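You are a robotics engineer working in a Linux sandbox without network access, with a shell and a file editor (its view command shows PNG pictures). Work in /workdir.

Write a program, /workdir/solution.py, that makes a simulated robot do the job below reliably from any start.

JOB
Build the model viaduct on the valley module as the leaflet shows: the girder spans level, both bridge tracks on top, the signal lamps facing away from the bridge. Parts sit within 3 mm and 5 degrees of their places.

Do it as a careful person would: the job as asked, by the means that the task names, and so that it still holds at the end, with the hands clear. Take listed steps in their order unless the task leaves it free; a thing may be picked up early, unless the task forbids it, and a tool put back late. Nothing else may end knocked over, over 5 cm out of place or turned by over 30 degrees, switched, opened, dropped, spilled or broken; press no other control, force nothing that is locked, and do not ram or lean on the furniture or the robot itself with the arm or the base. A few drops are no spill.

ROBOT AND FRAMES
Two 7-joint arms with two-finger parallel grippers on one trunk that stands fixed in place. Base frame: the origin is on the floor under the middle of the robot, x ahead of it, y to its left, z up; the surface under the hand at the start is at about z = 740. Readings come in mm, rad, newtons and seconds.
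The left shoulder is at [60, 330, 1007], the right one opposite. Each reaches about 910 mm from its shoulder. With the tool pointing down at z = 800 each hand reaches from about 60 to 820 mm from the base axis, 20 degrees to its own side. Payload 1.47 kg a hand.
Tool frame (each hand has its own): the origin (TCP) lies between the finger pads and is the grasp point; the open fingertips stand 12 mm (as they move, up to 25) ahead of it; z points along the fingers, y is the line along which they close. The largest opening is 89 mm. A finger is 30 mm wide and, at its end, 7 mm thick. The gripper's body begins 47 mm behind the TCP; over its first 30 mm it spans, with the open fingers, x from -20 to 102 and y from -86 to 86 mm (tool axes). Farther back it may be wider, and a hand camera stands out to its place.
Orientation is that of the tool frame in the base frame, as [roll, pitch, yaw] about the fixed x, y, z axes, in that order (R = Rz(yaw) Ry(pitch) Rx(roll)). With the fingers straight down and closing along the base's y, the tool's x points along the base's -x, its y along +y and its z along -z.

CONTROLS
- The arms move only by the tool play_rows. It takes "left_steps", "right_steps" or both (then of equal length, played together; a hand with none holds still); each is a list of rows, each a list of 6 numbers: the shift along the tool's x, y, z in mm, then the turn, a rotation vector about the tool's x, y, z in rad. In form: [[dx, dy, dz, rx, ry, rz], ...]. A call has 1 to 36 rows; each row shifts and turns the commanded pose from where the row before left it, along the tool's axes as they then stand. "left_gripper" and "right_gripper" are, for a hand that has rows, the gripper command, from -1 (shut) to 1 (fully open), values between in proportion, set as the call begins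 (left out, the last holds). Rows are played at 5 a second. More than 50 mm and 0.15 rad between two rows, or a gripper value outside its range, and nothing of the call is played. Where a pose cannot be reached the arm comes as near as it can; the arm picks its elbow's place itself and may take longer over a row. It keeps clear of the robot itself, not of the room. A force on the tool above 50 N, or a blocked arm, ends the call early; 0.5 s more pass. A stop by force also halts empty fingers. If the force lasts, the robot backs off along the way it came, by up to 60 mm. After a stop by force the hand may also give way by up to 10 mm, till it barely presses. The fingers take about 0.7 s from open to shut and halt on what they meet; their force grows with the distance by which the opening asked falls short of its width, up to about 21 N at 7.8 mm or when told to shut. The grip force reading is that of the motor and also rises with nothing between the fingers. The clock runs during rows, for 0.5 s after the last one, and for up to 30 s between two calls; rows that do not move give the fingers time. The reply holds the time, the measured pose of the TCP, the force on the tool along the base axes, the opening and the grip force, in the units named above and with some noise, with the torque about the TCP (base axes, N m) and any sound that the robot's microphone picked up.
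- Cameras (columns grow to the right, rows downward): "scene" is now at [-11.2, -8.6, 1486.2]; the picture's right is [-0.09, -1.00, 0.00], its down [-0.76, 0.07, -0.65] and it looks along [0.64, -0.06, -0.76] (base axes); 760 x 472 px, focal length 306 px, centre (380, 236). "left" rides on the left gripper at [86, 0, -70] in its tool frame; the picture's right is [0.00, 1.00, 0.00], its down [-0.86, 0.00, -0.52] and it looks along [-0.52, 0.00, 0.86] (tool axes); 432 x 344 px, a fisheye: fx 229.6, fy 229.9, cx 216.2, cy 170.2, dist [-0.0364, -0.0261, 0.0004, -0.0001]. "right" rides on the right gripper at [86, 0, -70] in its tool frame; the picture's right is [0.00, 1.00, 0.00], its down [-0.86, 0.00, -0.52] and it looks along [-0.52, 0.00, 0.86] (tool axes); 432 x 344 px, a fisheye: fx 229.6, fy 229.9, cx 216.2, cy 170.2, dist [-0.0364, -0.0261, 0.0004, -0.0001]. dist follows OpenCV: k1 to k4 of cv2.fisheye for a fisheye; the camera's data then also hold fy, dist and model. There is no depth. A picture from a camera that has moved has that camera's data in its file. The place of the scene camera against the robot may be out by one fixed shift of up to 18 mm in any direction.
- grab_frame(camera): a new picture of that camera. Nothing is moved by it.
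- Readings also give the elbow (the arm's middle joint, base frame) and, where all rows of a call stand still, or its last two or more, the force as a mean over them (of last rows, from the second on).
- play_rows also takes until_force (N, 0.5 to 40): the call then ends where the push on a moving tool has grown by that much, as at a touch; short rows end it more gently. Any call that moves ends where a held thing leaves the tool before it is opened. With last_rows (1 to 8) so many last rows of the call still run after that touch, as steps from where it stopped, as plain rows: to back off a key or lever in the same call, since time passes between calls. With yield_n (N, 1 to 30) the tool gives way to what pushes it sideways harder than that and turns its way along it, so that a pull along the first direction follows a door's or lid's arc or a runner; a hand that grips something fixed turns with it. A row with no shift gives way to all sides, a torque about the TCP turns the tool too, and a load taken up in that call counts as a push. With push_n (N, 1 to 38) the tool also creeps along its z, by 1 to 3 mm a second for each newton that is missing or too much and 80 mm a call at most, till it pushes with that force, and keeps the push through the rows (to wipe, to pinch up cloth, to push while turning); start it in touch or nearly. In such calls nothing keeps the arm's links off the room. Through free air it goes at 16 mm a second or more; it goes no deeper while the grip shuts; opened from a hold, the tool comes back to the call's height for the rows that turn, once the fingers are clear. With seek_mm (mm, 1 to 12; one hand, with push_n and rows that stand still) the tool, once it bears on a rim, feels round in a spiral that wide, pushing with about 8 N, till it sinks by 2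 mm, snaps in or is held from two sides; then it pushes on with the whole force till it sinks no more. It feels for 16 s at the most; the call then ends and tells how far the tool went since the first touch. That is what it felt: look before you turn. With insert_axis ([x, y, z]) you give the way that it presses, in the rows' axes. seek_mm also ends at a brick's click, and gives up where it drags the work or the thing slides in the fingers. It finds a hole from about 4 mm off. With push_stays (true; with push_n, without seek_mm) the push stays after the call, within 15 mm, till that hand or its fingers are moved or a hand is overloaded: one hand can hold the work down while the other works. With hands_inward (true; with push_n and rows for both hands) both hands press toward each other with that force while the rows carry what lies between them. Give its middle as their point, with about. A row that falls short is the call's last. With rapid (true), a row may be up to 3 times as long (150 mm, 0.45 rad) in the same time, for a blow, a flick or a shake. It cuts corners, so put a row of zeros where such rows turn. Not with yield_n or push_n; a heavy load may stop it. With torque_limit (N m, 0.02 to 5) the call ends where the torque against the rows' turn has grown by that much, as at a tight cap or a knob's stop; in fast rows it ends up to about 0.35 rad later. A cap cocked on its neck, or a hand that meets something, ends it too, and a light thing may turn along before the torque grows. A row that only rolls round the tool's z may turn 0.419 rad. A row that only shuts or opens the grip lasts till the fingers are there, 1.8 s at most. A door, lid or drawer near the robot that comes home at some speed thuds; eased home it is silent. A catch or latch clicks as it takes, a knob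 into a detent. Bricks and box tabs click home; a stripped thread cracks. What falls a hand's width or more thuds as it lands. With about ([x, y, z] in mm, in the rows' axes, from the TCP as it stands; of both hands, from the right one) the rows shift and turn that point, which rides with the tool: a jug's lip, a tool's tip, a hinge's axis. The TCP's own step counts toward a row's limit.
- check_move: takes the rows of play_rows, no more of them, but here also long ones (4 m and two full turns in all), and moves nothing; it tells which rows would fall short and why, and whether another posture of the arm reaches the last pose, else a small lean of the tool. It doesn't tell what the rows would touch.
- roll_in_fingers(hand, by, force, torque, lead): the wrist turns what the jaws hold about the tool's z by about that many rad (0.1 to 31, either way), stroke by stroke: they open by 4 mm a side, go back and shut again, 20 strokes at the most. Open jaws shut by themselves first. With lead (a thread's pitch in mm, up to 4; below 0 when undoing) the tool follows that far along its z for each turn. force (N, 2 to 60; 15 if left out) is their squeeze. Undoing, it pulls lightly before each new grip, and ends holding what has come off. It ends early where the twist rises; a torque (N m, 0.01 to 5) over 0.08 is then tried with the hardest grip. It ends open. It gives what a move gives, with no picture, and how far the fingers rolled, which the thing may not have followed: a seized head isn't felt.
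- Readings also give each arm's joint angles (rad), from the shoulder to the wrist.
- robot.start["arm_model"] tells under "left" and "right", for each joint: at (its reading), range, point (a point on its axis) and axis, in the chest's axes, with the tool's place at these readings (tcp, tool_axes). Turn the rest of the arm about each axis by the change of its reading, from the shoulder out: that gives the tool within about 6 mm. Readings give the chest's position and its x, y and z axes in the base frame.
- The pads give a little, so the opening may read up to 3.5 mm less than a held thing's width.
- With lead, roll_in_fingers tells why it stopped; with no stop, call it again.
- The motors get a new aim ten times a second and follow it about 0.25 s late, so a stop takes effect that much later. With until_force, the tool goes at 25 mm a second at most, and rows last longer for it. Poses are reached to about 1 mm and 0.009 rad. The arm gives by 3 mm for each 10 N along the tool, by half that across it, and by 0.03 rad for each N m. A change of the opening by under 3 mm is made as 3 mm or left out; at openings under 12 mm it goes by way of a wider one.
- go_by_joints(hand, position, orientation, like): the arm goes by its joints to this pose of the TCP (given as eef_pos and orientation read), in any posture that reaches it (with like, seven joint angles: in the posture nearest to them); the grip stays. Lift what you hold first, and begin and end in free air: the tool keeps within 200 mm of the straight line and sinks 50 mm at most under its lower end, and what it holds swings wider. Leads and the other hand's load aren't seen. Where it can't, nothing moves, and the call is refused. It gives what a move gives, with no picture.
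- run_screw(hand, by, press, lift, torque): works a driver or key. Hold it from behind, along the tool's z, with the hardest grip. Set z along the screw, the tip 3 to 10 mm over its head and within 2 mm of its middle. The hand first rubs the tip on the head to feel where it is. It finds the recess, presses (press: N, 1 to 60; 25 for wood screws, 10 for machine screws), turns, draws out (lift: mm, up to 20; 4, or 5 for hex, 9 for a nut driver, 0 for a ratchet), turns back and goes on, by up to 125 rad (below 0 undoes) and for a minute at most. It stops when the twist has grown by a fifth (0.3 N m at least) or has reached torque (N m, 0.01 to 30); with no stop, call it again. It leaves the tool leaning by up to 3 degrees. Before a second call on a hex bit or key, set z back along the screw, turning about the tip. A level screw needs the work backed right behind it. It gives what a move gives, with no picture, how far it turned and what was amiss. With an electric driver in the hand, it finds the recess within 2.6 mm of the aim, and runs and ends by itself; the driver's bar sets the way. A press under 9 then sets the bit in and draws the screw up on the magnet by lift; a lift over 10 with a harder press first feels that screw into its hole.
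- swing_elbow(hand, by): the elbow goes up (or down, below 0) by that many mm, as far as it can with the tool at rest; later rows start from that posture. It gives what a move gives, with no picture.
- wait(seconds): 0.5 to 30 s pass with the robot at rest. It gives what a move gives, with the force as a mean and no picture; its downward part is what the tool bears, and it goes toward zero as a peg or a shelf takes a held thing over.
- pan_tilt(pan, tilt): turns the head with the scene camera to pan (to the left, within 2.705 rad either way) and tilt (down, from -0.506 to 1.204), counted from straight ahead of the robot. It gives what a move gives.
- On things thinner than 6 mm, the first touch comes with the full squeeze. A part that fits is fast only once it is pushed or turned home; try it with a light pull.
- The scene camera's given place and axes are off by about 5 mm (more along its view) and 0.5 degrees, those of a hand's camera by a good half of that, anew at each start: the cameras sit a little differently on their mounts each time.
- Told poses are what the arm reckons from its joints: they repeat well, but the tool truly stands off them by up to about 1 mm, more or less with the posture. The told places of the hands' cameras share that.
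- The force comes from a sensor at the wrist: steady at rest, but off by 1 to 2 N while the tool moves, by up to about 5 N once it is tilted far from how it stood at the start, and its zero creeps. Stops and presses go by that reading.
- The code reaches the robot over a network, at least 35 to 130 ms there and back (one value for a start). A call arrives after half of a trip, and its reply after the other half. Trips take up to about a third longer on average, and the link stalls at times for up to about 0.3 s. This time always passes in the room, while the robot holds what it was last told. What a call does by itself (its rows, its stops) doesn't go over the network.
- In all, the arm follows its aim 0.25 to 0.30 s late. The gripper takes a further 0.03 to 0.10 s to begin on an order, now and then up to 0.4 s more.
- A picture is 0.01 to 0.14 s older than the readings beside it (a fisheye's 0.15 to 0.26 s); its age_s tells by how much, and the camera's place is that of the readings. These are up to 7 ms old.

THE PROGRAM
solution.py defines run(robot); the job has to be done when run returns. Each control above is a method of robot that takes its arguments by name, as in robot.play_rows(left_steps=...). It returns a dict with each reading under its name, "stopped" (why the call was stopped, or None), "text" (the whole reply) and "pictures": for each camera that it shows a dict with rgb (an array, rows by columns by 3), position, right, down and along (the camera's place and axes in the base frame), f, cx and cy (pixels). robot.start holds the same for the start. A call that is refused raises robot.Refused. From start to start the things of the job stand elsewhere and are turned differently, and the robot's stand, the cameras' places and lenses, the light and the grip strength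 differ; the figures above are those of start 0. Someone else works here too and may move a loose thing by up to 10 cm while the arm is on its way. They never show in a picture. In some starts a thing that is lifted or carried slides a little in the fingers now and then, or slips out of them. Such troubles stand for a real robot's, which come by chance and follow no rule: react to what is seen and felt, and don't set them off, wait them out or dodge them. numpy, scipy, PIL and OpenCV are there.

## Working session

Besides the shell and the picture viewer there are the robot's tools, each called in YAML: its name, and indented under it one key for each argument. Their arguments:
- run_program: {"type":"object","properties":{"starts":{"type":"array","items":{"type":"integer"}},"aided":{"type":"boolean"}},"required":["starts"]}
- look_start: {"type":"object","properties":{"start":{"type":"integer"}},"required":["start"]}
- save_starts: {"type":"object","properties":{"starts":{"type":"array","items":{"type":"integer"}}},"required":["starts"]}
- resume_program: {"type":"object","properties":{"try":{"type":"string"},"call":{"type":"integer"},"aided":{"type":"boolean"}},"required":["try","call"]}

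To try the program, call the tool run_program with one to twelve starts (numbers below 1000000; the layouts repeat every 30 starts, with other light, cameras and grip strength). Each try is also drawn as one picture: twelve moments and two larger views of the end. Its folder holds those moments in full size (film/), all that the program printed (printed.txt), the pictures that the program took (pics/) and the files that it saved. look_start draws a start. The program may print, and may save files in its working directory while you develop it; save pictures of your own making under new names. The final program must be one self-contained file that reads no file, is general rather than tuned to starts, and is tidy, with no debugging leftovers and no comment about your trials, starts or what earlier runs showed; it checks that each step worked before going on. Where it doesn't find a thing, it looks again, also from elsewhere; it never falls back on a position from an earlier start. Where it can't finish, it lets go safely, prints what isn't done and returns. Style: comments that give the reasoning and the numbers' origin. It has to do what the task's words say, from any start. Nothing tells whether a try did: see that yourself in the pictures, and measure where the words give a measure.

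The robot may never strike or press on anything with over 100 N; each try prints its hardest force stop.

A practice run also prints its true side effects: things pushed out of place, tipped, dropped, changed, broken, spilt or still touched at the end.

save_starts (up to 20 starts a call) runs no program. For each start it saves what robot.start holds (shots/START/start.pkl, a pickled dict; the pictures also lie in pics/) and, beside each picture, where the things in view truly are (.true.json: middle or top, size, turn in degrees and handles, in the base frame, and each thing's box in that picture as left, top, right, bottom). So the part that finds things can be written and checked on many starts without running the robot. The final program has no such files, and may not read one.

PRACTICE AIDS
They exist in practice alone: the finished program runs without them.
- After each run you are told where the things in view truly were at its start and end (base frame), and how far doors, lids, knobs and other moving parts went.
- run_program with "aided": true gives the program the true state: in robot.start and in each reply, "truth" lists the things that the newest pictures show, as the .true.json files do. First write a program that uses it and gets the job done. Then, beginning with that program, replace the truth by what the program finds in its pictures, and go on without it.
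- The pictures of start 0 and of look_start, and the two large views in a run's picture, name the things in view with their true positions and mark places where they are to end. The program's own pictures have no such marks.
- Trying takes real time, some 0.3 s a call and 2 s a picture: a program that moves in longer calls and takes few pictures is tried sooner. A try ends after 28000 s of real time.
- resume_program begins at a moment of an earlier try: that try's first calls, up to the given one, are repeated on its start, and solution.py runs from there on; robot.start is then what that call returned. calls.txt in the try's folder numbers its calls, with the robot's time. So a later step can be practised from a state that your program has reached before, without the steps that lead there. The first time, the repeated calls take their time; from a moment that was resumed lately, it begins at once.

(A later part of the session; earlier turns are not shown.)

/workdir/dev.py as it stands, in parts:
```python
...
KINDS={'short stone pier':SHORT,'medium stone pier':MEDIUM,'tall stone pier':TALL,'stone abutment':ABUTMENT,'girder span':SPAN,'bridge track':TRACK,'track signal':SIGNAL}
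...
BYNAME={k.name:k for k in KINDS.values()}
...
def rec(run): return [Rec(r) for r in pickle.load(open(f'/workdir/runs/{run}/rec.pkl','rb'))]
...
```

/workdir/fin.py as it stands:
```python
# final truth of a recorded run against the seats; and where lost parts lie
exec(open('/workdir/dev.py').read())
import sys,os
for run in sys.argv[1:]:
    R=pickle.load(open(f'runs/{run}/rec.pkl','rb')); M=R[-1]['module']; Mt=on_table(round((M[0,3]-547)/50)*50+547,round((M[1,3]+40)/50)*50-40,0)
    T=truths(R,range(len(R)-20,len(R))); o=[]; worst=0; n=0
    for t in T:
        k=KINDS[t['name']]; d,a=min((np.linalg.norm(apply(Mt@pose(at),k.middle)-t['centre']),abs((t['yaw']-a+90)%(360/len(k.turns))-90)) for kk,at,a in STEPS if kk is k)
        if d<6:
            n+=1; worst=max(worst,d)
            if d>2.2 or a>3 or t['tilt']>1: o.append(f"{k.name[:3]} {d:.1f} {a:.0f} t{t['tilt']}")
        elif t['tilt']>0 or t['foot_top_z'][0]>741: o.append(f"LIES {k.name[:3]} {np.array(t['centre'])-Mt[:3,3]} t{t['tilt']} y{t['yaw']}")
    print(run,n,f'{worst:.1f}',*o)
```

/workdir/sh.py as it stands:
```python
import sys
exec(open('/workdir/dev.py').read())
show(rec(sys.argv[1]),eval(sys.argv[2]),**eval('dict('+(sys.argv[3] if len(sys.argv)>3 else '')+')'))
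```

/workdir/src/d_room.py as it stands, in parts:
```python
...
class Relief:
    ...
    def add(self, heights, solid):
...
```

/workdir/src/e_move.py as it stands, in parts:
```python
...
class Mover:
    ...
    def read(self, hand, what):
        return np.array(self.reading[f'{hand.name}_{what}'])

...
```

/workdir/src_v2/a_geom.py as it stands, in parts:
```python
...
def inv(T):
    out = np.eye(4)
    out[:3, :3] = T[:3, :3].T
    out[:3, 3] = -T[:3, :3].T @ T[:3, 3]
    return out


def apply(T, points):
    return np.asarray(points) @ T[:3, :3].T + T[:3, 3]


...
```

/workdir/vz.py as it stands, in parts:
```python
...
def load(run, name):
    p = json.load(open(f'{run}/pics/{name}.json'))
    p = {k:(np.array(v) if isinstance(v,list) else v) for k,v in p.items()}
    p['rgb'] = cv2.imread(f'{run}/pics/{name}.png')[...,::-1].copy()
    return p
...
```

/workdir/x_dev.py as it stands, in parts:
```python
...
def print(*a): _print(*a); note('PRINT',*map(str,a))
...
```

run_program:
  starts: [22,24,25,26,27,28,29,33,34,35]
  aided: true

```text
start 22: the program ran to its end; ended at 1282 s after 748 calls; force stops 0; side effects: none; picture: runs/021_start22/film.png
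truly, at the start (base frame, mm): short stone pier middle [662.0, -422.0, 774.0], turned 52.0 degrees; tall stone pier middle [507.0, 144.0, 790.0], turned 48.0 degrees; medium stone pier middle [650.0, 194.0, 782.0], turned 29.0 degrees; stone abutment middle [566.0, 142.0, 770.0], turned -175.0 degrees; bridge track middle [458.0, -42.0, 745.0], turned -89.0 degrees; track signal middle [511.0, 47.0, 781.0], turned 174.0 degrees; stone abutment middle [592.0, -438.0, 770.0], turned -98.0 degrees; bridge track middle [477.0, -237.0, 745.0], turned -98.0 degrees; track signal middle [457.0, -352.0, 781.0], turned 170.0 degrees; girder span middle [559.0, 43.0, 750.0], turned -87.0 degrees; girder span middle [518.0, -79.0, 750.0], turned -87.0 degrees; girder span middle [543.0, -264.0, 750.0], turned -93.0 degrees; girder span middle [492.0, -463.0, 750.0], turned 52.0 degrees; green plug middle [478.0, -590.0, 746.0], turned -90.0 degrees; green lead middle [364.0, -619.0, 743.0]; green plug middle [478.0, -648.0, 746.0], turned -90.0 degrees
truly, at the end (base frame, mm): short stone pier middle [647.0, -52.0, 820.0], turned 90.0 degrees; tall stone pier middle [647.0, -140.0, 804.0], turned 90.0 degrees; medium stone pier middle [647.0, -229.0, 812.0], turned -90.0 degrees; stone abutment middle [647.0, 36.0, 842.0], turned 90.0 degrees; bridge track middle [647.0, -52.0, 868.0], turned -90.0 degrees; track signal middle [614.0, 69.0, 909.0], turned 90.0 degrees; stone abutment middle [647.0, -316.0, 842.0], turned -89.0 degrees; bridge track middle [647.0, -229.0, 868.0], turned -90.0 degrees; track signal middle [680.0, -349.0, 909.0], turned -91.0 degrees; girder span middle [647.0, -9.0, 858.0], turned -90.0 degrees; girder span middle [647.0, -97.0, 858.0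], turned -90.0 degrees; girder span middle [647.0, -184.0, 858.0], turned -90.0 degrees; girder span middle [647.0, -272.0, 858.0], turned 90.0 degrees; green lead middle [364.0, -619.0, 743.0]; green plug middle [478.0, -590.0, 746.0], turned -90.0 degrees; wheelset middle [530.0, 406.0, 754.0], turned -90.0 degrees
another part, the bridge track, has been moved
the girder span has been moved

start 24: the program ran to its end; ended at 1106 s after 731 calls; force stops 0; side effects: none; picture: runs/021_start24/film.png
truly, at the start (base frame, mm): short stone pier middle [426.0, -361.0, 774.0], turned -57.0 degrees; tall stone pier middle [507.0, 215.0, 790.0], turned 13.0 degrees; medium stone pier middle [722.0, 300.0, 782.0], turned -94.0 degrees; stone abutment middle [491.0, 156.0, 770.0], turned -170.0 degrees; bridge track middle [419.0, 65.0, 745.0], turned 91.0 degrees; track signal middle [522.0, 105.0, 781.0], turned -177.0 degrees; stone abutment middle [602.0, -376.0, 770.0], turned -64.0 degrees; bridge track middle [440.0, -146.0, 745.0], turned -95.0 degrees; track signal middle [420.0, -301.0, 781.0], turned 154.0 degrees; girder span middle [522.0, 300.0, 750.0], turned 25.0 degrees; girder span middle [501.0, 21.0, 750.0], turned 72.0 degrees; girder span middle [508.0, -149.0, 750.0], turned -91.0 degrees; girder span middle [526.0, -332.0, 750.0], turned 72.0 degrees; valley module middle [597.0, -40.0, 808.0], turned -90.0 degrees; wheelset middle [480.0, 374.0, 754.0], turned -90.0 degrees; viaduct leaflet middle [732.0, -40.0, 885.0], turned -90.0 degrees
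truly, at the end (base frame, mm): short stone pier middle [597.0, 48.0, 820.0], turned -89.0 degrees; tall stone pier middle [597.0, -40.0, 804.0], turned -90.0 degrees; medium stone pier middle [597.0, -128.0, 812.0], turned -90.0 degrees; stone abutment middle [597.0, 136.0, 842.0], turned 90.0 degrees; bridge track middle [597.0, 48.0, 868.0], turned 90.0 degrees; track signal middle [564.0, 169.0, 909.0], turned 90.0 degrees; stone abutment middle [597.0, -216.0, 842.0], turned -90.0 degrees; bridge track middle [598.0, -129.0, 868.0], turned -90.0 degrees; track signal middle [630.0, -249.0, 909.0], turned -91.0 degrees; girder span middle [597.0, 92.0, 858.0], turned 90.0 degrees; girder span middle [597.0, 4.0, 858.0], turned 90.0 degrees; girder span middle [597.0, -84.0, 858.0], turned -90.0 degrees; girder span middle [597.0, -172.0, 858.0], turned 90.0 degrees; green lead middle [314.0, -519.0, 743.0]; green plug middle [428.0, -490.0, 746.0], turned -90.0 degrees; green plug middle [428.0, -548.0, 746.0], turned -90.0 degrees
the abutment does not go in
no clear way for the left hand

start 25: the program ran to its end; ended at 1271 s after 779 calls; force stops 0; side effects: none; picture: runs/021_start25/film.png
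truly, at the start (base frame, mm): short stone pier middle [546.0, -180.0, 774.0], turned -125.0 degrees; tall stone pier middle [700.0, 255.0, 790.0], turned -12.0 degrees; medium stone pier middle [549.0, 192.0, 782.0], turned 102.0 degrees; stone abutment middle [586.0, 307.0, 770.0], turned -35.0 degrees; bridge track middle [493.0, 58.0, 745.0], turned -92.0 degrees; track signal middle [551.0, 147.0, 781.0], turned -156.0 degrees; stone abutment middle [525.0, -390.0, 770.0], turned -44.0 degrees; bridge track middle [475.0, -144.0, 745.0], turned -84.0 degrees; track signal middle [462.0, -296.0, 781.0], turned -156.0 degrees; girder span middle [772.0, 323.0, 750.0], turned 170.0 degrees; girder span middle [550.0, 43.0, 750.0], turned -89.0 degrees; girder span middle [691.0, -375.0, 750.0], turned -56.0 degrees; girder span middle [537.0, -317.0, 750.0], turned 180.0 degrees; valley module middle [647.0, -40.0, 808.0], turned -90.0 degrees; wheelset middle [530.0, 374.0, 754.0], turned -90.0 degrees; wheelset middle [530.0, 418.0, 754.0], turned -90.0 degrees
truly, at the end (base frame, mm): short stone pier middle [647.0, 48.0, 820.0], turned -90.0 degrees; tall stone pier middle [647.0, -40.0, 804.0], turned 91.0 degrees; medium stone pier middle [647.0, -128.0, 812.0], turned 90.0 degrees; stone abutment middle [647.0, 135.0, 842.0], turned 90.0 degrees; bridge track middle [647.0, 48.0, 868.0], turned -90.0 degrees; track signal middle [614.0, 169.0, 909.0], turned 91.0 degrees; stone abutment middle [647.0, -216.0, 842.0], turned -90.0 degrees; bridge track middle [647.0, -129.0, 868.0], turned -90.0 degrees; track signal middle [680.0, -249.0, 909.0], turned -90.0 degrees; girder span middle [647.0, 92.0, 858.0], turned 90.0 degrees; girder span middle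 [647.0, 4.0, 858.0], turned -90.0 degrees; girder span middle [647.0, -172.0, 858.0], turned -90.0 degrees; girder span middle [647.0, -85.0, 858.0], turned -90.0 degrees; green lead middle [364.0, -519.0, 743.0]; green plug middle [478.0, -490.0, 746.0], turned -90.0 degrees; green plug middle [478.0, -548.0, 746.0], turned -90.0 degrees
the tall pier slipped out of the fingers
the bridge track slipped out of the fingers

start 26: the program ran to its end; ended at 1605 s after 920 calls; force stops 0; side effects: none; picture: runs/021_start26/film.png
truly, at the start (base frame, mm): short stone pier middle [650.0, -331.0, 774.0], turned 98.0 degrees; tall stone pier middle [567.0, 256.0, 790.0], turned -132.0 degrees; medium stone pier middle [739.0, 222.0, 782.0], turned 158.0 degrees; stone abutment middle [636.0, 270.0, 770.0], turned 132.0 degrees; bridge track middle [468.0, 60.0, 745.0], turned -88.0 degrees; track signal middle [509.0, 176.0, 781.0], turned 172.0 degrees; stone abutment middle [585.0, -362.0, 770.0], turned -128.0 degrees; bridge track middle [481.0, -140.0, 745.0], turned -91.0 degrees; track signal middle [456.0, -276.0, 781.0], turned -154.0 degrees; girder span middle [556.0, 138.0, 750.0], turned -83.0 degrees; girder span middle [554.0, 0.0, 750.0], turned -90.0 degrees; girder span middle [545.0, -229.0, 750.0], turned -116.0 degrees; girder span middle [497.0, -361.0, 750.0], turned -99.0 degrees; valley module middle [647.0, -40.0, 808.0], turned -90.0 degrees; wheelset middle [530.0, 374.0, 754.0], turned -90.0 degrees; green plug middle [478.0, -490.0, 746.0], turned -90.0 degrees
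truly, at the end (base frame, mm): short stone pier middle [647.0, 47.0, 820.0], turned 90.0 degrees; tall stone pier middle [647.0, -40.0, 804.0], turned -91.0 degrees; medium stone pier middle [647.0, -128.0, 812.0], turned 90.0 degrees; stone abutment middle [647.0, 136.0, 842.0], turned 90.0 degrees; bridge track middle [647.0, 49.0, 868.0], turned -90.0 degrees; track signal middle [614.0, 169.0, 909.0], turned 90.0 degrees; stone abutment middle [647.0, -216.0, 842.0], turned -90.0 degrees; bridge track middle [648.0, -129.0, 868.0], turned -90.0 degrees; track signal middle [680.0, -250.0, 909.0], turned -91.0 degrees; girder span middle [647.0, 92.0, 858.0], turned -90.0 degrees; girder span middle [647.0, 3.0, 858.0], turned -90.0 degrees; girder span middle [647.0, -84.0, 858.0], turned -90.0 degrees; girder span middle [648.0, -173.0, 858.0], turned -90.0 degrees; green lead middle [364.0, -519.0, 743.0]; green plug middle [478.0, -490.0, 746.0], turned -90.0 degrees; green plug middle [478.0, -548.0, 746.0], turned -90.0 degrees
another part, the bridge track, has been moved
another part, the signal, has been moved
the girder span slipped out of the fingers
the girder span slipped out of the fingers

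start 27: the simulator could not run this start; take another

start 28: the program ran to its end; ended at 1147 s after 745 calls; force stops 0; side effects: none; picture: runs/021_start28/film.png
truly, at the start (base frame, mm): short stone pier middle [550.0, -244.0, 774.0], turned -102.0 degrees; tall stone pier middle [545.0, 141.0, 790.0], turned -133.0 degrees; medium stone pier middle [748.0, 218.0, 782.0], turned 100.0 degrees; stone abutment middle [710.0, 174.0, 770.0], turned 88.0 degrees; bridge track middle [477.0, 14.0, 745.0], turned -90.0 degrees; track signal middle [537.0, 199.0, 781.0], turned 161.0 degrees; stone abutment middle [559.0, -359.0, 770.0], turned 25.0 degrees; bridge track middle [471.0, -180.0, 745.0], turned -92.0 degrees; track signal middle [482.0, -330.0, 781.0], turned 173.0 degrees; girder span middle [627.0, 218.0, 750.0], turned 153.0 degrees; girder span middle [549.0, 33.0, 750.0], turned -106.0 degrees; girder span middle [546.0, -152.0, 750.0], turned -72.0 degrees; girder span middle [477.0, -413.0, 750.0], turned 78.0 degrees; valley module middle [647.0, -90.0, 808.0], turned -90.0 degrees; wheelset middle [530.0, 324.0, 754.0], turned -90.0 degrees; wheelset middle [530.0, 368.0, 754.0], turned -90.0 degrees
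truly, at the end (base frame, mm): short stone pier middle [647.0, -2.0, 820.0], turned 90.0 degrees; tall stone pier middle [647.0, -90.0, 804.0], turned -90.0 degrees; medium stone pier middle [647.0, -178.0, 812.0], turned 90.0 degrees; stone abutment middle [647.0, 85.0, 842.0], turned 90.0 degrees; bridge track middle [648.0, -2.0, 868.0], turned 90.0 degrees; track signal middle [614.0, 118.0, 909.0], turned 90.0 degrees; stone abutment middle [647.0, -266.0, 842.0], turned -90.0 degrees; bridge track middle [648.0, -179.0, 868.0], turned -90.0 degrees; track signal middle [680.0, -299.0, 909.0], turned -91.0 degrees; girder span middle [647.0, 41.0, 858.0], turned 90.0 degrees; girder span middle [647.0, -46.0, 858.0], turned -90.0 degrees; girder span middle [647.0, -134.0, 858.0], turned -90.0 degrees; girder span middle [647.0, -222.0, 858.0], turned 90.0 degrees; green lead middle [364.0, -569.0, 743.0]; green plug middle [478.0, -540.0, 746.0], turned -90.0 degrees; wheelset middle [530.0, 456.0, 754.0], turned -90.0 degrees
the short pier slipped out of the fingers
the medium pier slipped out of the fingers

start 29: the simulator could not run this start; take another

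start 33: the program ran to its end; ended at 889 s after 575 calls; force stops 0; side effects: none; picture: runs/021_start33/film.png
truly, at the start (base frame, mm): short stone pier middle [600.0, -299.0, 774.0], turned 82.0 degrees; tall stone pier middle [594.0, 228.0, 790.0], turned 168.0 degrees; medium stone pier middle [726.0, 246.0, 782.0], turned 103.0 degrees; stone abutment middle [587.0, 303.0, 770.0], turned -90.0 degrees; bridge track middle [495.0, 48.0, 745.0], turned -90.0 degrees; track signal middle [518.0, 273.0, 781.0], turned -167.0 degrees; stone abutment middle [477.0, -361.0, 770.0], turned 83.0 degrees; bridge track middle [482.0, -169.0, 745.0], turned -89.0 degrees; track signal middle [551.0, -347.0, 781.0], turned 163.0 degrees; girder span middle [549.0, 147.0, 750.0], turned -92.0 degrees; girder span middle [554.0, 23.0, 750.0], turned -88.0 degrees; girder span middle [539.0, -100.0, 750.0], turned -87.0 degrees; girder span middle [699.0, -364.0, 750.0], turned 62.0 degrees; valley module middle [647.0, -40.0, 808.0], turned -90.0 degrees; viaduct leaflet middle [782.0, -40.0, 885.0], turned -90.0 degrees; wheelset middle [530.0, 374.0, 754.0], turned -90.0 degrees
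truly, at the end (base frame, mm): short stone pier middle [647.0, 48.0, 820.0], turned 90.0 degrees; tall stone pier middle [647.0, -40.0, 804.0], turned -90.0 degrees; medium stone pier middle [647.0, -129.0, 812.0], turned 90.0 degrees; stone abutment middle [647.0, 136.0, 842.0], turned 90.0 degrees; bridge track middle [648.0, 48.0, 868.0], turned -90.0 degrees; track signal middle [614.0, 169.0, 909.0], turned 90.0 degrees; stone abutment middle [647.0, -216.0, 842.0], turned -90.0 degrees; bridge track middle [648.0, -129.0, 868.0], turned -90.0 degrees; track signal middle [680.0, -249.0, 909.0], turned -90.0 degrees; girder span middle [647.0, 92.0, 858.0], turned -90.0 degrees; girder span middle [647.0, 3.0, 858.0], turned -90.0 degrees; girder span middle [648.0, -84.0, 858.0], turned -90.0 degrees; girder span middle [648.0, -172.0, 858.0], turned 90.0 degrees; green lead middle [364.0, -519.0, 743.0]; green plug middle [478.0, -490.0, 746.0], turned -90.0 degrees; green plug middle [478.0, -548.0, 746.0], turned -90.0 degrees

start 34: the program ran to its end; ended at 1299 s after 825 calls; force stops 0; side effects: none; picture: runs/021_start34/film.png
truly, at the start (base frame, mm): short stone pier middle [690.0, -338.0, 774.0], turned 101.0 degrees; tall stone pier middle [662.0, 317.0, 790.0], turned -15.0 degrees; medium stone pier middle [581.0, 233.0, 782.0], turned -1.0 degrees; stone abutment middle [487.0, 196.0, 770.0], turned 134.0 degrees; bridge track middle [452.0, 49.0, 745.0], turned -88.0 degrees; track signal middle [405.0, 131.0, 781.0], turned 178.0 degrees; stone abutment middle [512.0, -250.0, 770.0], turned 173.0 degrees; bridge track middle [436.0, -163.0, 745.0], turned -92.0 degrees; track signal middle [454.0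, -337.0, 781.0], turned -169.0 degrees; girder span middle [479.0, 280.0, 750.0], turned -61.0 degrees; girder span middle [511.0, 19.0, 750.0], turned 97.0 degrees; girder span middle [515.0, -140.0, 750.0], turned -86.0 degrees; girder span middle [547.0, -354.0, 750.0], turned 9.0 degrees; valley module middle [597.0, -40.0, 808.0], turned -90.0 degrees; wheelset middle [480.0, 374.0, 754.0], turned -90.0 degrees; viaduct leaflet middle [732.0, -40.0, 885.0], turned -90.0 degrees
truly, at the end (base frame, mm): short stone pier middle [597.0, 47.0, 820.0], turned 90.0 degrees; tall stone pier middle [597.0, -40.0, 804.0], turned 90.0 degrees; medium stone pier middle [597.0, -129.0, 812.0], turned 90.0 degrees; stone abutment middle [597.0, 136.0, 842.0], turned 90.0 degrees; bridge track middle [597.0, 49.0, 868.0], turned -90.0 degrees; track signal middle [564.0, 169.0, 909.0], turned 91.0 degrees; stone abutment middle [597.0, -216.0, 842.0], turned -90.0 degrees; bridge track middle [597.0, -129.0, 868.0], turned -90.0 degrees; track signal middle [630.0, -250.0, 909.0], turned -90.0 degrees; girder span middle [597.0, 92.0, 858.0], turned -90.0 degrees; girder span middle [597.0, 4.0, 858.0], turned 90.0 degrees; girder span middle [597.0, -84.0, 858.0], turned -90.0 degrees; girder span middle [597.0, -172.0, 858.0], turned 90.0 degrees; green lead middle [314.0, -519.0, 743.0]; green plug middle [428.0, -490.0, 746.0], turned -90.0 degrees; green plug middle [428.0, -548.0, 746.0], turned -90.0 degrees
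another part, the signal, has been moved
the fingers met something beside the girder span
the fingers met something beside the girder span

start 35: the program ran to its end; ended at 1030 s after 682 calls; force stops 0; side effects: none; picture: runs/021_start35/film.png
truly, at the start (base frame, mm): short stone pier middle [674.0, -407.0, 774.0], turned 74.0 degrees; tall stone pier middle [506.0, 164.0, 790.0], turned -44.0 degrees; medium stone pier middle [813.0, 121.0, 782.0], turned 34.0 degrees; stone abutment middle [589.0, 171.0, 770.0], turned 146.0 degrees; bridge track middle [471.0, -27.0, 745.0], turned -87.0 degrees; track signal middle [520.0, 118.0, 781.0], turned 174.0 degrees; stone abutment middle [477.0, -432.0, 770.0], turned 164.0 degrees; bridge track middle [468.0, -266.0, 745.0], turned -93.0 degrees; track signal middle [529.0, -397.0, 781.0], turned -154.0 degrees; girder span middle [731.0, 228.0, 750.0], turned -99.0 degrees; girder span middle [547.0, -143.0, 750.0], turned -79.0 degrees; girder span middle [573.0, -468.0, 750.0], turned 67.0 degrees; girder span middle [550.0, -312.0, 750.0], turned -108.0 degrees; wheelset middle [530.0, 274.0, 754.0], turned -90.0 degrees; valley module middle [647.0, -140.0, 808.0], turned -90.0 degrees; wheelset middle [530.0, 318.0, 754.0], turned -90.0 degrees
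truly, at the end (base frame, mm): short stone pier middle [647.0, -52.0, 820.0], turned 90.0 degrees; tall stone pier middle [647.0, -141.0, 804.0], turned -90.0 degrees; medium stone pier middle [647.0, -228.0, 812.0], turned 90.0 degrees; stone abutment middle [647.0, 36.0, 842.0], turned 90.0 degrees; bridge track middle [648.0, -51.0, 868.0], turned -90.0 degrees; track signal middle [614.0, 69.0, 909.0], turned 90.0 degrees; stone abutment middle [647.0, -316.0, 842.0], turned -90.0 degrees; bridge track middle [648.0, -229.0, 868.0], turned -90.0 degrees; track signal middle [680.0, -350.0, 909.0], turned -88.0 degrees; girder span middle [647.0, -8.0, 858.0], turned 90.0 degrees; girder span middle [647.0, -97.0, 858.0], turned -90.0 degrees; girder span middle [647.0, -272.0, 858.0], turned 90.0 degrees; girder span middle [648.0, -184.0, 858.0], turned -90.0 degrees; green lead middle [364.0, -619.0, 743.0]; green plug middle [478.0, -590.0, 746.0], turned -90.0 degrees; wheelset middle [530.0, 406.0, 754.0], turned -90.0 degrees
the signal slipped out of the fingers
```

```bash
cd /workdir; R=$(ls runs | grep ^021 | grep -v "t27\|t29"); python3 fin.py $R; python3 notes.py $R | cut -c1-1500
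```

```text
021_start22 13 1.0
021_start24 13 1.3
021_start25 13 1.1
021_start26 13 1.4
021_start28 13 1.3
021_start33 13 1.3
021_start34 13 1.1
021_start35 13 1.3
start22: <S > abul38/10T#21 near 0.22 <another part, the bridge track, has been moved#25> <S > abul38/0#48 hold 0.5 abur38/10T#55 . . . medr38/20#81 stuck 6.6 girl3/10T#89 conf [0.78, 0.16] <the girder span has been moved#91> <S > . . . . . . . . <S >
start24: <S > abul38/10T#21 abul38/0#27 stuck 15@65.9,15@65.6,15@65.4,15@65.5,15@65.1,15@65.5,15@65.3,15@64.7 SLID['-6.1 -0.3 -7.9'] hold 0.37 <the abutment does not go in#39> <S > abul38/0#63 SLID['-1.1 -0.4 -2.2'] . . . . <no clear way for the left hand#93> . . . . . . brir31/0#142 SLID['-0.1 -0.3 -1.7'] . . <S >
start25: <S > . . . . <the tall pier slipped out of the fingers#44> <S tal0.83[0.0,-1.0,-0.0] 0.78> tall24/0T#66 talr24/45T#72 . . . . . . . . <the bridge track slipped out of the fingers#135> <S gir[0.4 0.7]0.54T 0.74> . sigl14/0#164 stuck 5.4 SLID['-2.5 -0.7 -1.0'] . <S >
start26: <S > abul24/0T#21 near 0.29 <another part, the bridge track, has been moved#25> <S > abul38/0#48 SLID['-1.7 -0.6 -3.2'] . shor38/10#62 SLID['1.3 -0.4 -0.9'] LEFT(-0.3 0.3 -0.5|0.3 0.3 0.1|0.63) tall38/20#70 stuck 5.7 medl24/10T#77 near 0.15 <another part, the signal, has been moved#81> <S > medr38/0#104 SLID['-0.9 -0.8 -1.8'] . . . <the girder span slipped out of the fingers#130> <S > . <the girder span slipped out of the fingers#153> <S > . . . . sigl14/0#203 stuck 6.2,5.8,8.0,6.8 . <S >
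start28: <S > . abur38/10#28 SLID['-0.9 0.7 -1.8'] . <the short pier slipped out of the fingers#39> <S sho0.77[1.0,-0.1,-0.2] 0.72> shol38/45T#61 shol38/10#67 SLID['1.9 -0.7 0.3'] . . <the medium pier slipped out of the fingers#83> <S > . . . . . . . sigl14/0#157 SLID['1.9 -0.8 -1.0'] . <S >
start33: <S > . . shor38/10#35 hold 0.5 . . . . . . . . sigl14/0#101 stuck 6.7 sigr14/0#110 stuck 5.9,7.0,7.3,6.5 SLID['1.8 0.9 -0.9'] <S >
start34: <S > abul38/0T#21 near 0.13 <another part, the signal, has been moved#25> <S > abul38/0#48 stuck 7.3 SLID['-2.1 -0.8 0.1'] abur38/0T#56 . . tall38/0#76 SLID['2.2 1.8 -0.6'] . girl28/0#89 SLID['1.2 -0.8 1.7'] . <the fingers met something beside the girder span#99> <S > . <the fingers met something beside the girder span#121> <S > . . . . . sigl14/0#179 stuck 7.7 . <S >
start35: <S > . abur38/0#28 SLID['0.9 1.0 0.3'] shor38/10#35 SLID['0.8 -1.0 -0.5'] . medl24/60T#49 LEFT(0.8 -3.1 -0.5|-0.3 -0.3 -0.2|0.86) medr38/0#55 SLID['-1.6 -0.8 -0.2'] . . girr3/0#78 SLID['-0.9 -0.8 1.1'] . . . . <the signal slipped out of the fingers#111> <S sig0.78[0.0,-1.0,0.0] 0.70> sigr8/45T#133 SLID['-1.1 -0.8 -1.8'] hold 0.43 LEFT(6.5 3.5 -0.1|0.3 -0.3 1.3|0.75) . . <S >
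```

```bash
cd /workdir && cat > mv.py <<'EOF'
# when did loose parts truly move, other than in a hand
exec(open('/workdir/dev.py').read())
import sys
for run in sys.argv[1:]:
    R=pickle.load(open(f'runs/{run}/rec.pkl','rb')); o=[]; seen=set()
    for i,r in enumerate(R):
        P=[(a,apply(w,BYNAME[a].middle)) for a,w,_ in r['parts']]
        if len(P)+bool(r['held'])<13: continue
        for t in r['truth'] or []:
            if t['name'] in KINDS and KINDS[t['name']].name!=r['held'] and tuple(t['centre']) not in seen:
                d=min(np.linalg.norm(c-t['centre']) for a,c in P if a==KINDS[t['name']].name)
                if d>3: o.append(f"#{i} {KINDS[t['name']].name[:3]} {d:.0f}"); seen.add(tuple(t['centre']))
    print(run,*o,sep=' | ')
EOF
python3 mv.py 021_start22 021_start24 021_start26 021_start34; awk '/#27/{f=1} f{print} /#39/{exit}' runs/021_start24/notes.txt | cut -c1-260 | head -14;  awk '/#95/{f=1} f{print} /#99/{exit}' runs/021_start34/notes.txt | cut -c1-260 | tail -6; python3 sh.py 021_start24 "[28,29,30,31]" "s=1,n=4,name='b'"; python3 sh.py 021_start34 "[96,97,98,120]" "s=1,n=4,name='c'"; python3 -c "
import cv2,numpy as np
cv2.imwrite('v/a.png',np.vstack([cv2.imread('v/b.png'),cv2.imread('v/c.png')]))"
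```

```text
021_start22 | #90 gir 43
021_start24
021_start26
021_start34
MOVE abutment left 0.88 38 0.00 True 166.90 | #27 | near girder span 0.76 | near tall pier 0.88 | near signal 0.61 | near bridge track 0.84 | near abutment 0.74
  confirm abutment [0.4 0.2] 0.75 | #28
  confirm abutment [0.6 0.5] 0.73
  shut 37.90 27.80 [0.2 0.5 2.5] | #29 | hold [-0.4 0.1 -0.5] [0.1 -0.6 0.1] 0.73  | #30 | hold [-6.1 -0.3 -7.9] [0.3 8.6 -0.1] 0.37 SLID | off [-6.1 0.1 61.9] [5.0 146.4 -6.0] | #31 | hold [-0.7 -0.8 0.0] [-0.0 -0.1 -0.0] 0.52  | off [-0.2 -1.2 70.4] [-2.1 -4
  down 15 [0.0 -0.5 65.9] True [-0.4 -0.1 -0.4] [-20.0 -40.0 -10.0] | #32 | hold [-0.1 -0.8 -0.4] [0.0 0.1 -0.1] 0.48  | off [0.2 -0.0 69.6] [-0.7 -1.5 -4.8]
  down 15 [-0.6 -0.4 65.6] True [-0.9 -1.7 0.2] [-170.0 0.0 20.0] | #33 | hold [-0.6 -0.4 -0.3] [0.1 0.3 -0.0] 0.53  | off [1.1 -0.0 69.9] [-0.8 4.0 -3.5]
  down 15 [0.0 -1.3 65.4] True [-0.4 0.3 -0.8] [-30.0 -40.0 0.0] | #34 | hold [-0.1 -0.7 -0.3] [0.2 0.2 -0.1] 0.46  | off [-0.6 0.2 70.4] [0.4 5.0 -4.0]
  down 15 [-0.9 -1.1 65.5] True [-0.3 -2.2 -0.9] [-110.0 -40.0 0.0] | #35 | hold [0.0 0.2 -0.2] [0.2 0.1 -0.0] 0.44  | off [0.5 3.0 69.9] [0.2 6.1 -0.1]
  down 15 [1.7 -1.3 65.1] True [0.2 -2.1 -0.6] [-160.0 -30.0 0.0] | #36 | hold [0.0 -0.5 -0.4] [-0.0 -0.1 -0.0] 0.47  | off [0.4 -2.3 70.4] [-3.9 0.6 0.3]
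  down 15 [-0.1 0.8 65.5] True [-0.2 -1.7 -0.1] [-160.0 -40.0 10.0] | #37 | hold [-0.5 -0.4 0.3] [0.2 0.4 0.0] 0.51  | off [0.9 -0.2 70.0] [0.1 10.4 0.3]
  down 15 [0.1 -1.8 65.3] True [-0.3 -0.9 -0.7] [-80.0 -60.0 -10.0] | #38 | hold [1.0 -0.5 -0.4] [0.1 -0.7 -0.1] 0.46  | off [0.2 -0.4 70.2] [-2.1 -6.3 -2.8]
  down 15 [-0.5 -0.2 64.7] True [-0.7 -0.9 0.2] [-110.0 -40.0 -10.0]
PRINT the abutment does not go in | #39 | hold [4.7 0.8 -12.6] [0.4 0.7 -0.1] 0.75 SLID | near girder span 0.76 | near tall pier 0.88 | near signal 0.46 | near bridge track 0.80 | off [4.5 0.7 102.3] [7.3 11.9 -1.6] | #40 | hold [0.6 -0.1 -0.3] [-0.1 0.1 0.1] 
  down -1.50 [0.0 -0.1 0.5] False [-1.0 0.1 2.9] [-30.0 -10.0 -40.0] | #95 | #96
  left [-0.1 -0.4 -0.4] [-0.7 0.0 -0.2] 0.78
MOVE girder span left 1.53 3.10 0.04 True 628.20 | #97 | near girder span 0.82 | near girder span 0.64 | near bridge track 0.76
  confirm girder span [0.3 0.0] 0.83 | #98
  confirm girder span [0.6 0.1] 0.84
PRINT the fingers met something beside the girder span | #99 | #100 | #101 | #102 | #103 | #104 | #105 | #106 | #107 | #108 | #109 | #110 | #111 | #112 | #113 | #114 | #115 | #116 | #117 | #118
```

View /workdir/v/a.png

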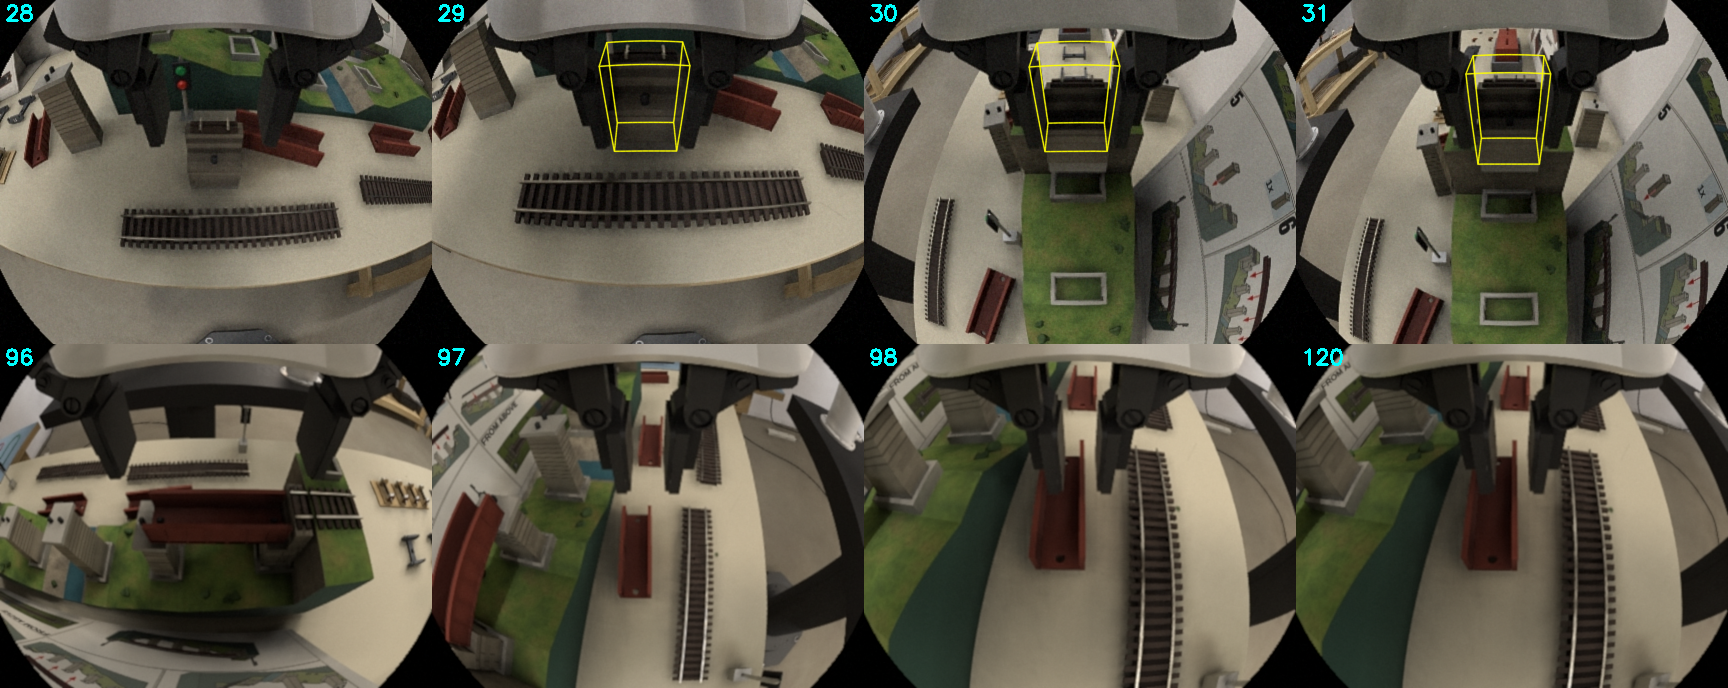

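```bash
cd /workdir && cat > t30.py <<'EOF'
exec(open('/workdir/dev.py').read())
import sys,os
# true shift of held parts against the believed hold, over all runs given
for run in sys.argv[1:]:
    R=pickle.load(open(f'runs/{run}/rec.pkl','rb')); o=[]; prev=None
    for i,r in enumerate(R):
        if not r['held']: prev=None; continue
        k=BYNAME[r['held']]; c=apply(r['tool']@r['hold'],k.middle)
        T=[t for t in r['truth'] or [] if KINDS.get(t['name']) is k]
        if not T: continue
        t=min(T,key=lambda t:np.linalg.norm(c-t['centre']))
        if np.linalg.norm(c-t['centre'])>60: continue
        now=apply(inv(r['tool']),np.array(t['centre'],float))
        if prev is not None and np.linalg.norm(now-prev)>3: o.append(f"#{i} {k.name[:3]} {np.rint(now-prev).astype(int)} t{t['tilt']}")
        prev=now
    print(run,*o,sep=' | ')
EOF
python3 t30.py $(ls runs | grep "^019\|^021" | grep -v "t27\|t29"); grep -n "met something" -B3 runs/021_start34/printed.txt | head -5; grep -n "until_force.: 6\|until_force=6" runs/021_start34/calls.txt | sed -n 9,12p | cut -c1-400; head -c 600 runs/021_start34/calls.txt
```

```text
019_start11
019_start12
019_start13
019_start14
019_start15
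019_start16
019_start17
019_start18
021_start22
021_start24 | #30 abu [-4  0 22] t14 | #66 abu [-2  0  4] t2
021_start25
021_start26 | #52 abu [0 0 5] t2
021_start28 | #31 abu [-3  0  2] t1
021_start33
021_start34
021_start35
1-another part, the signal, has been moved
2:the fingers met something beside the girder span
3:the fingers met something beside the girder span
1 2.2 s go_by_joints
2 5.2 s go_by_joints
3 6.2 s pan_tilt
4 7.3 s wait
5 7.4 s grab_frame
6 11.3 s go_by_joints
7 12.4 s wait
8 12.4 s grab_frame
9 14.2 s play_rows
10 17.2 s go_by_joints
11 20.2 s go_by_joints
12 21.2 s wait
13 21.3 s grab_frame
14 23.6 s go_by_joints
15 24.7 s wait
16 24.8 s grab_frame
17 27.2 s go_by_joints
18 28.3 s wait
19 28.4 s grab_frame
20 29.9 s go_by_joints
21 30.9 s wait
22 31.0 s grab_frame
23 33.9 s go_by_joints
24 35.0 s wait
25 35.1 s grab_frame
26 36.5 s go_by_joints
27 37.6 s wait
28 37.7 s grab_frame
29 39.1 s go_by_joints
30 40.2 s wait
31 40.2 s grab_fram
```

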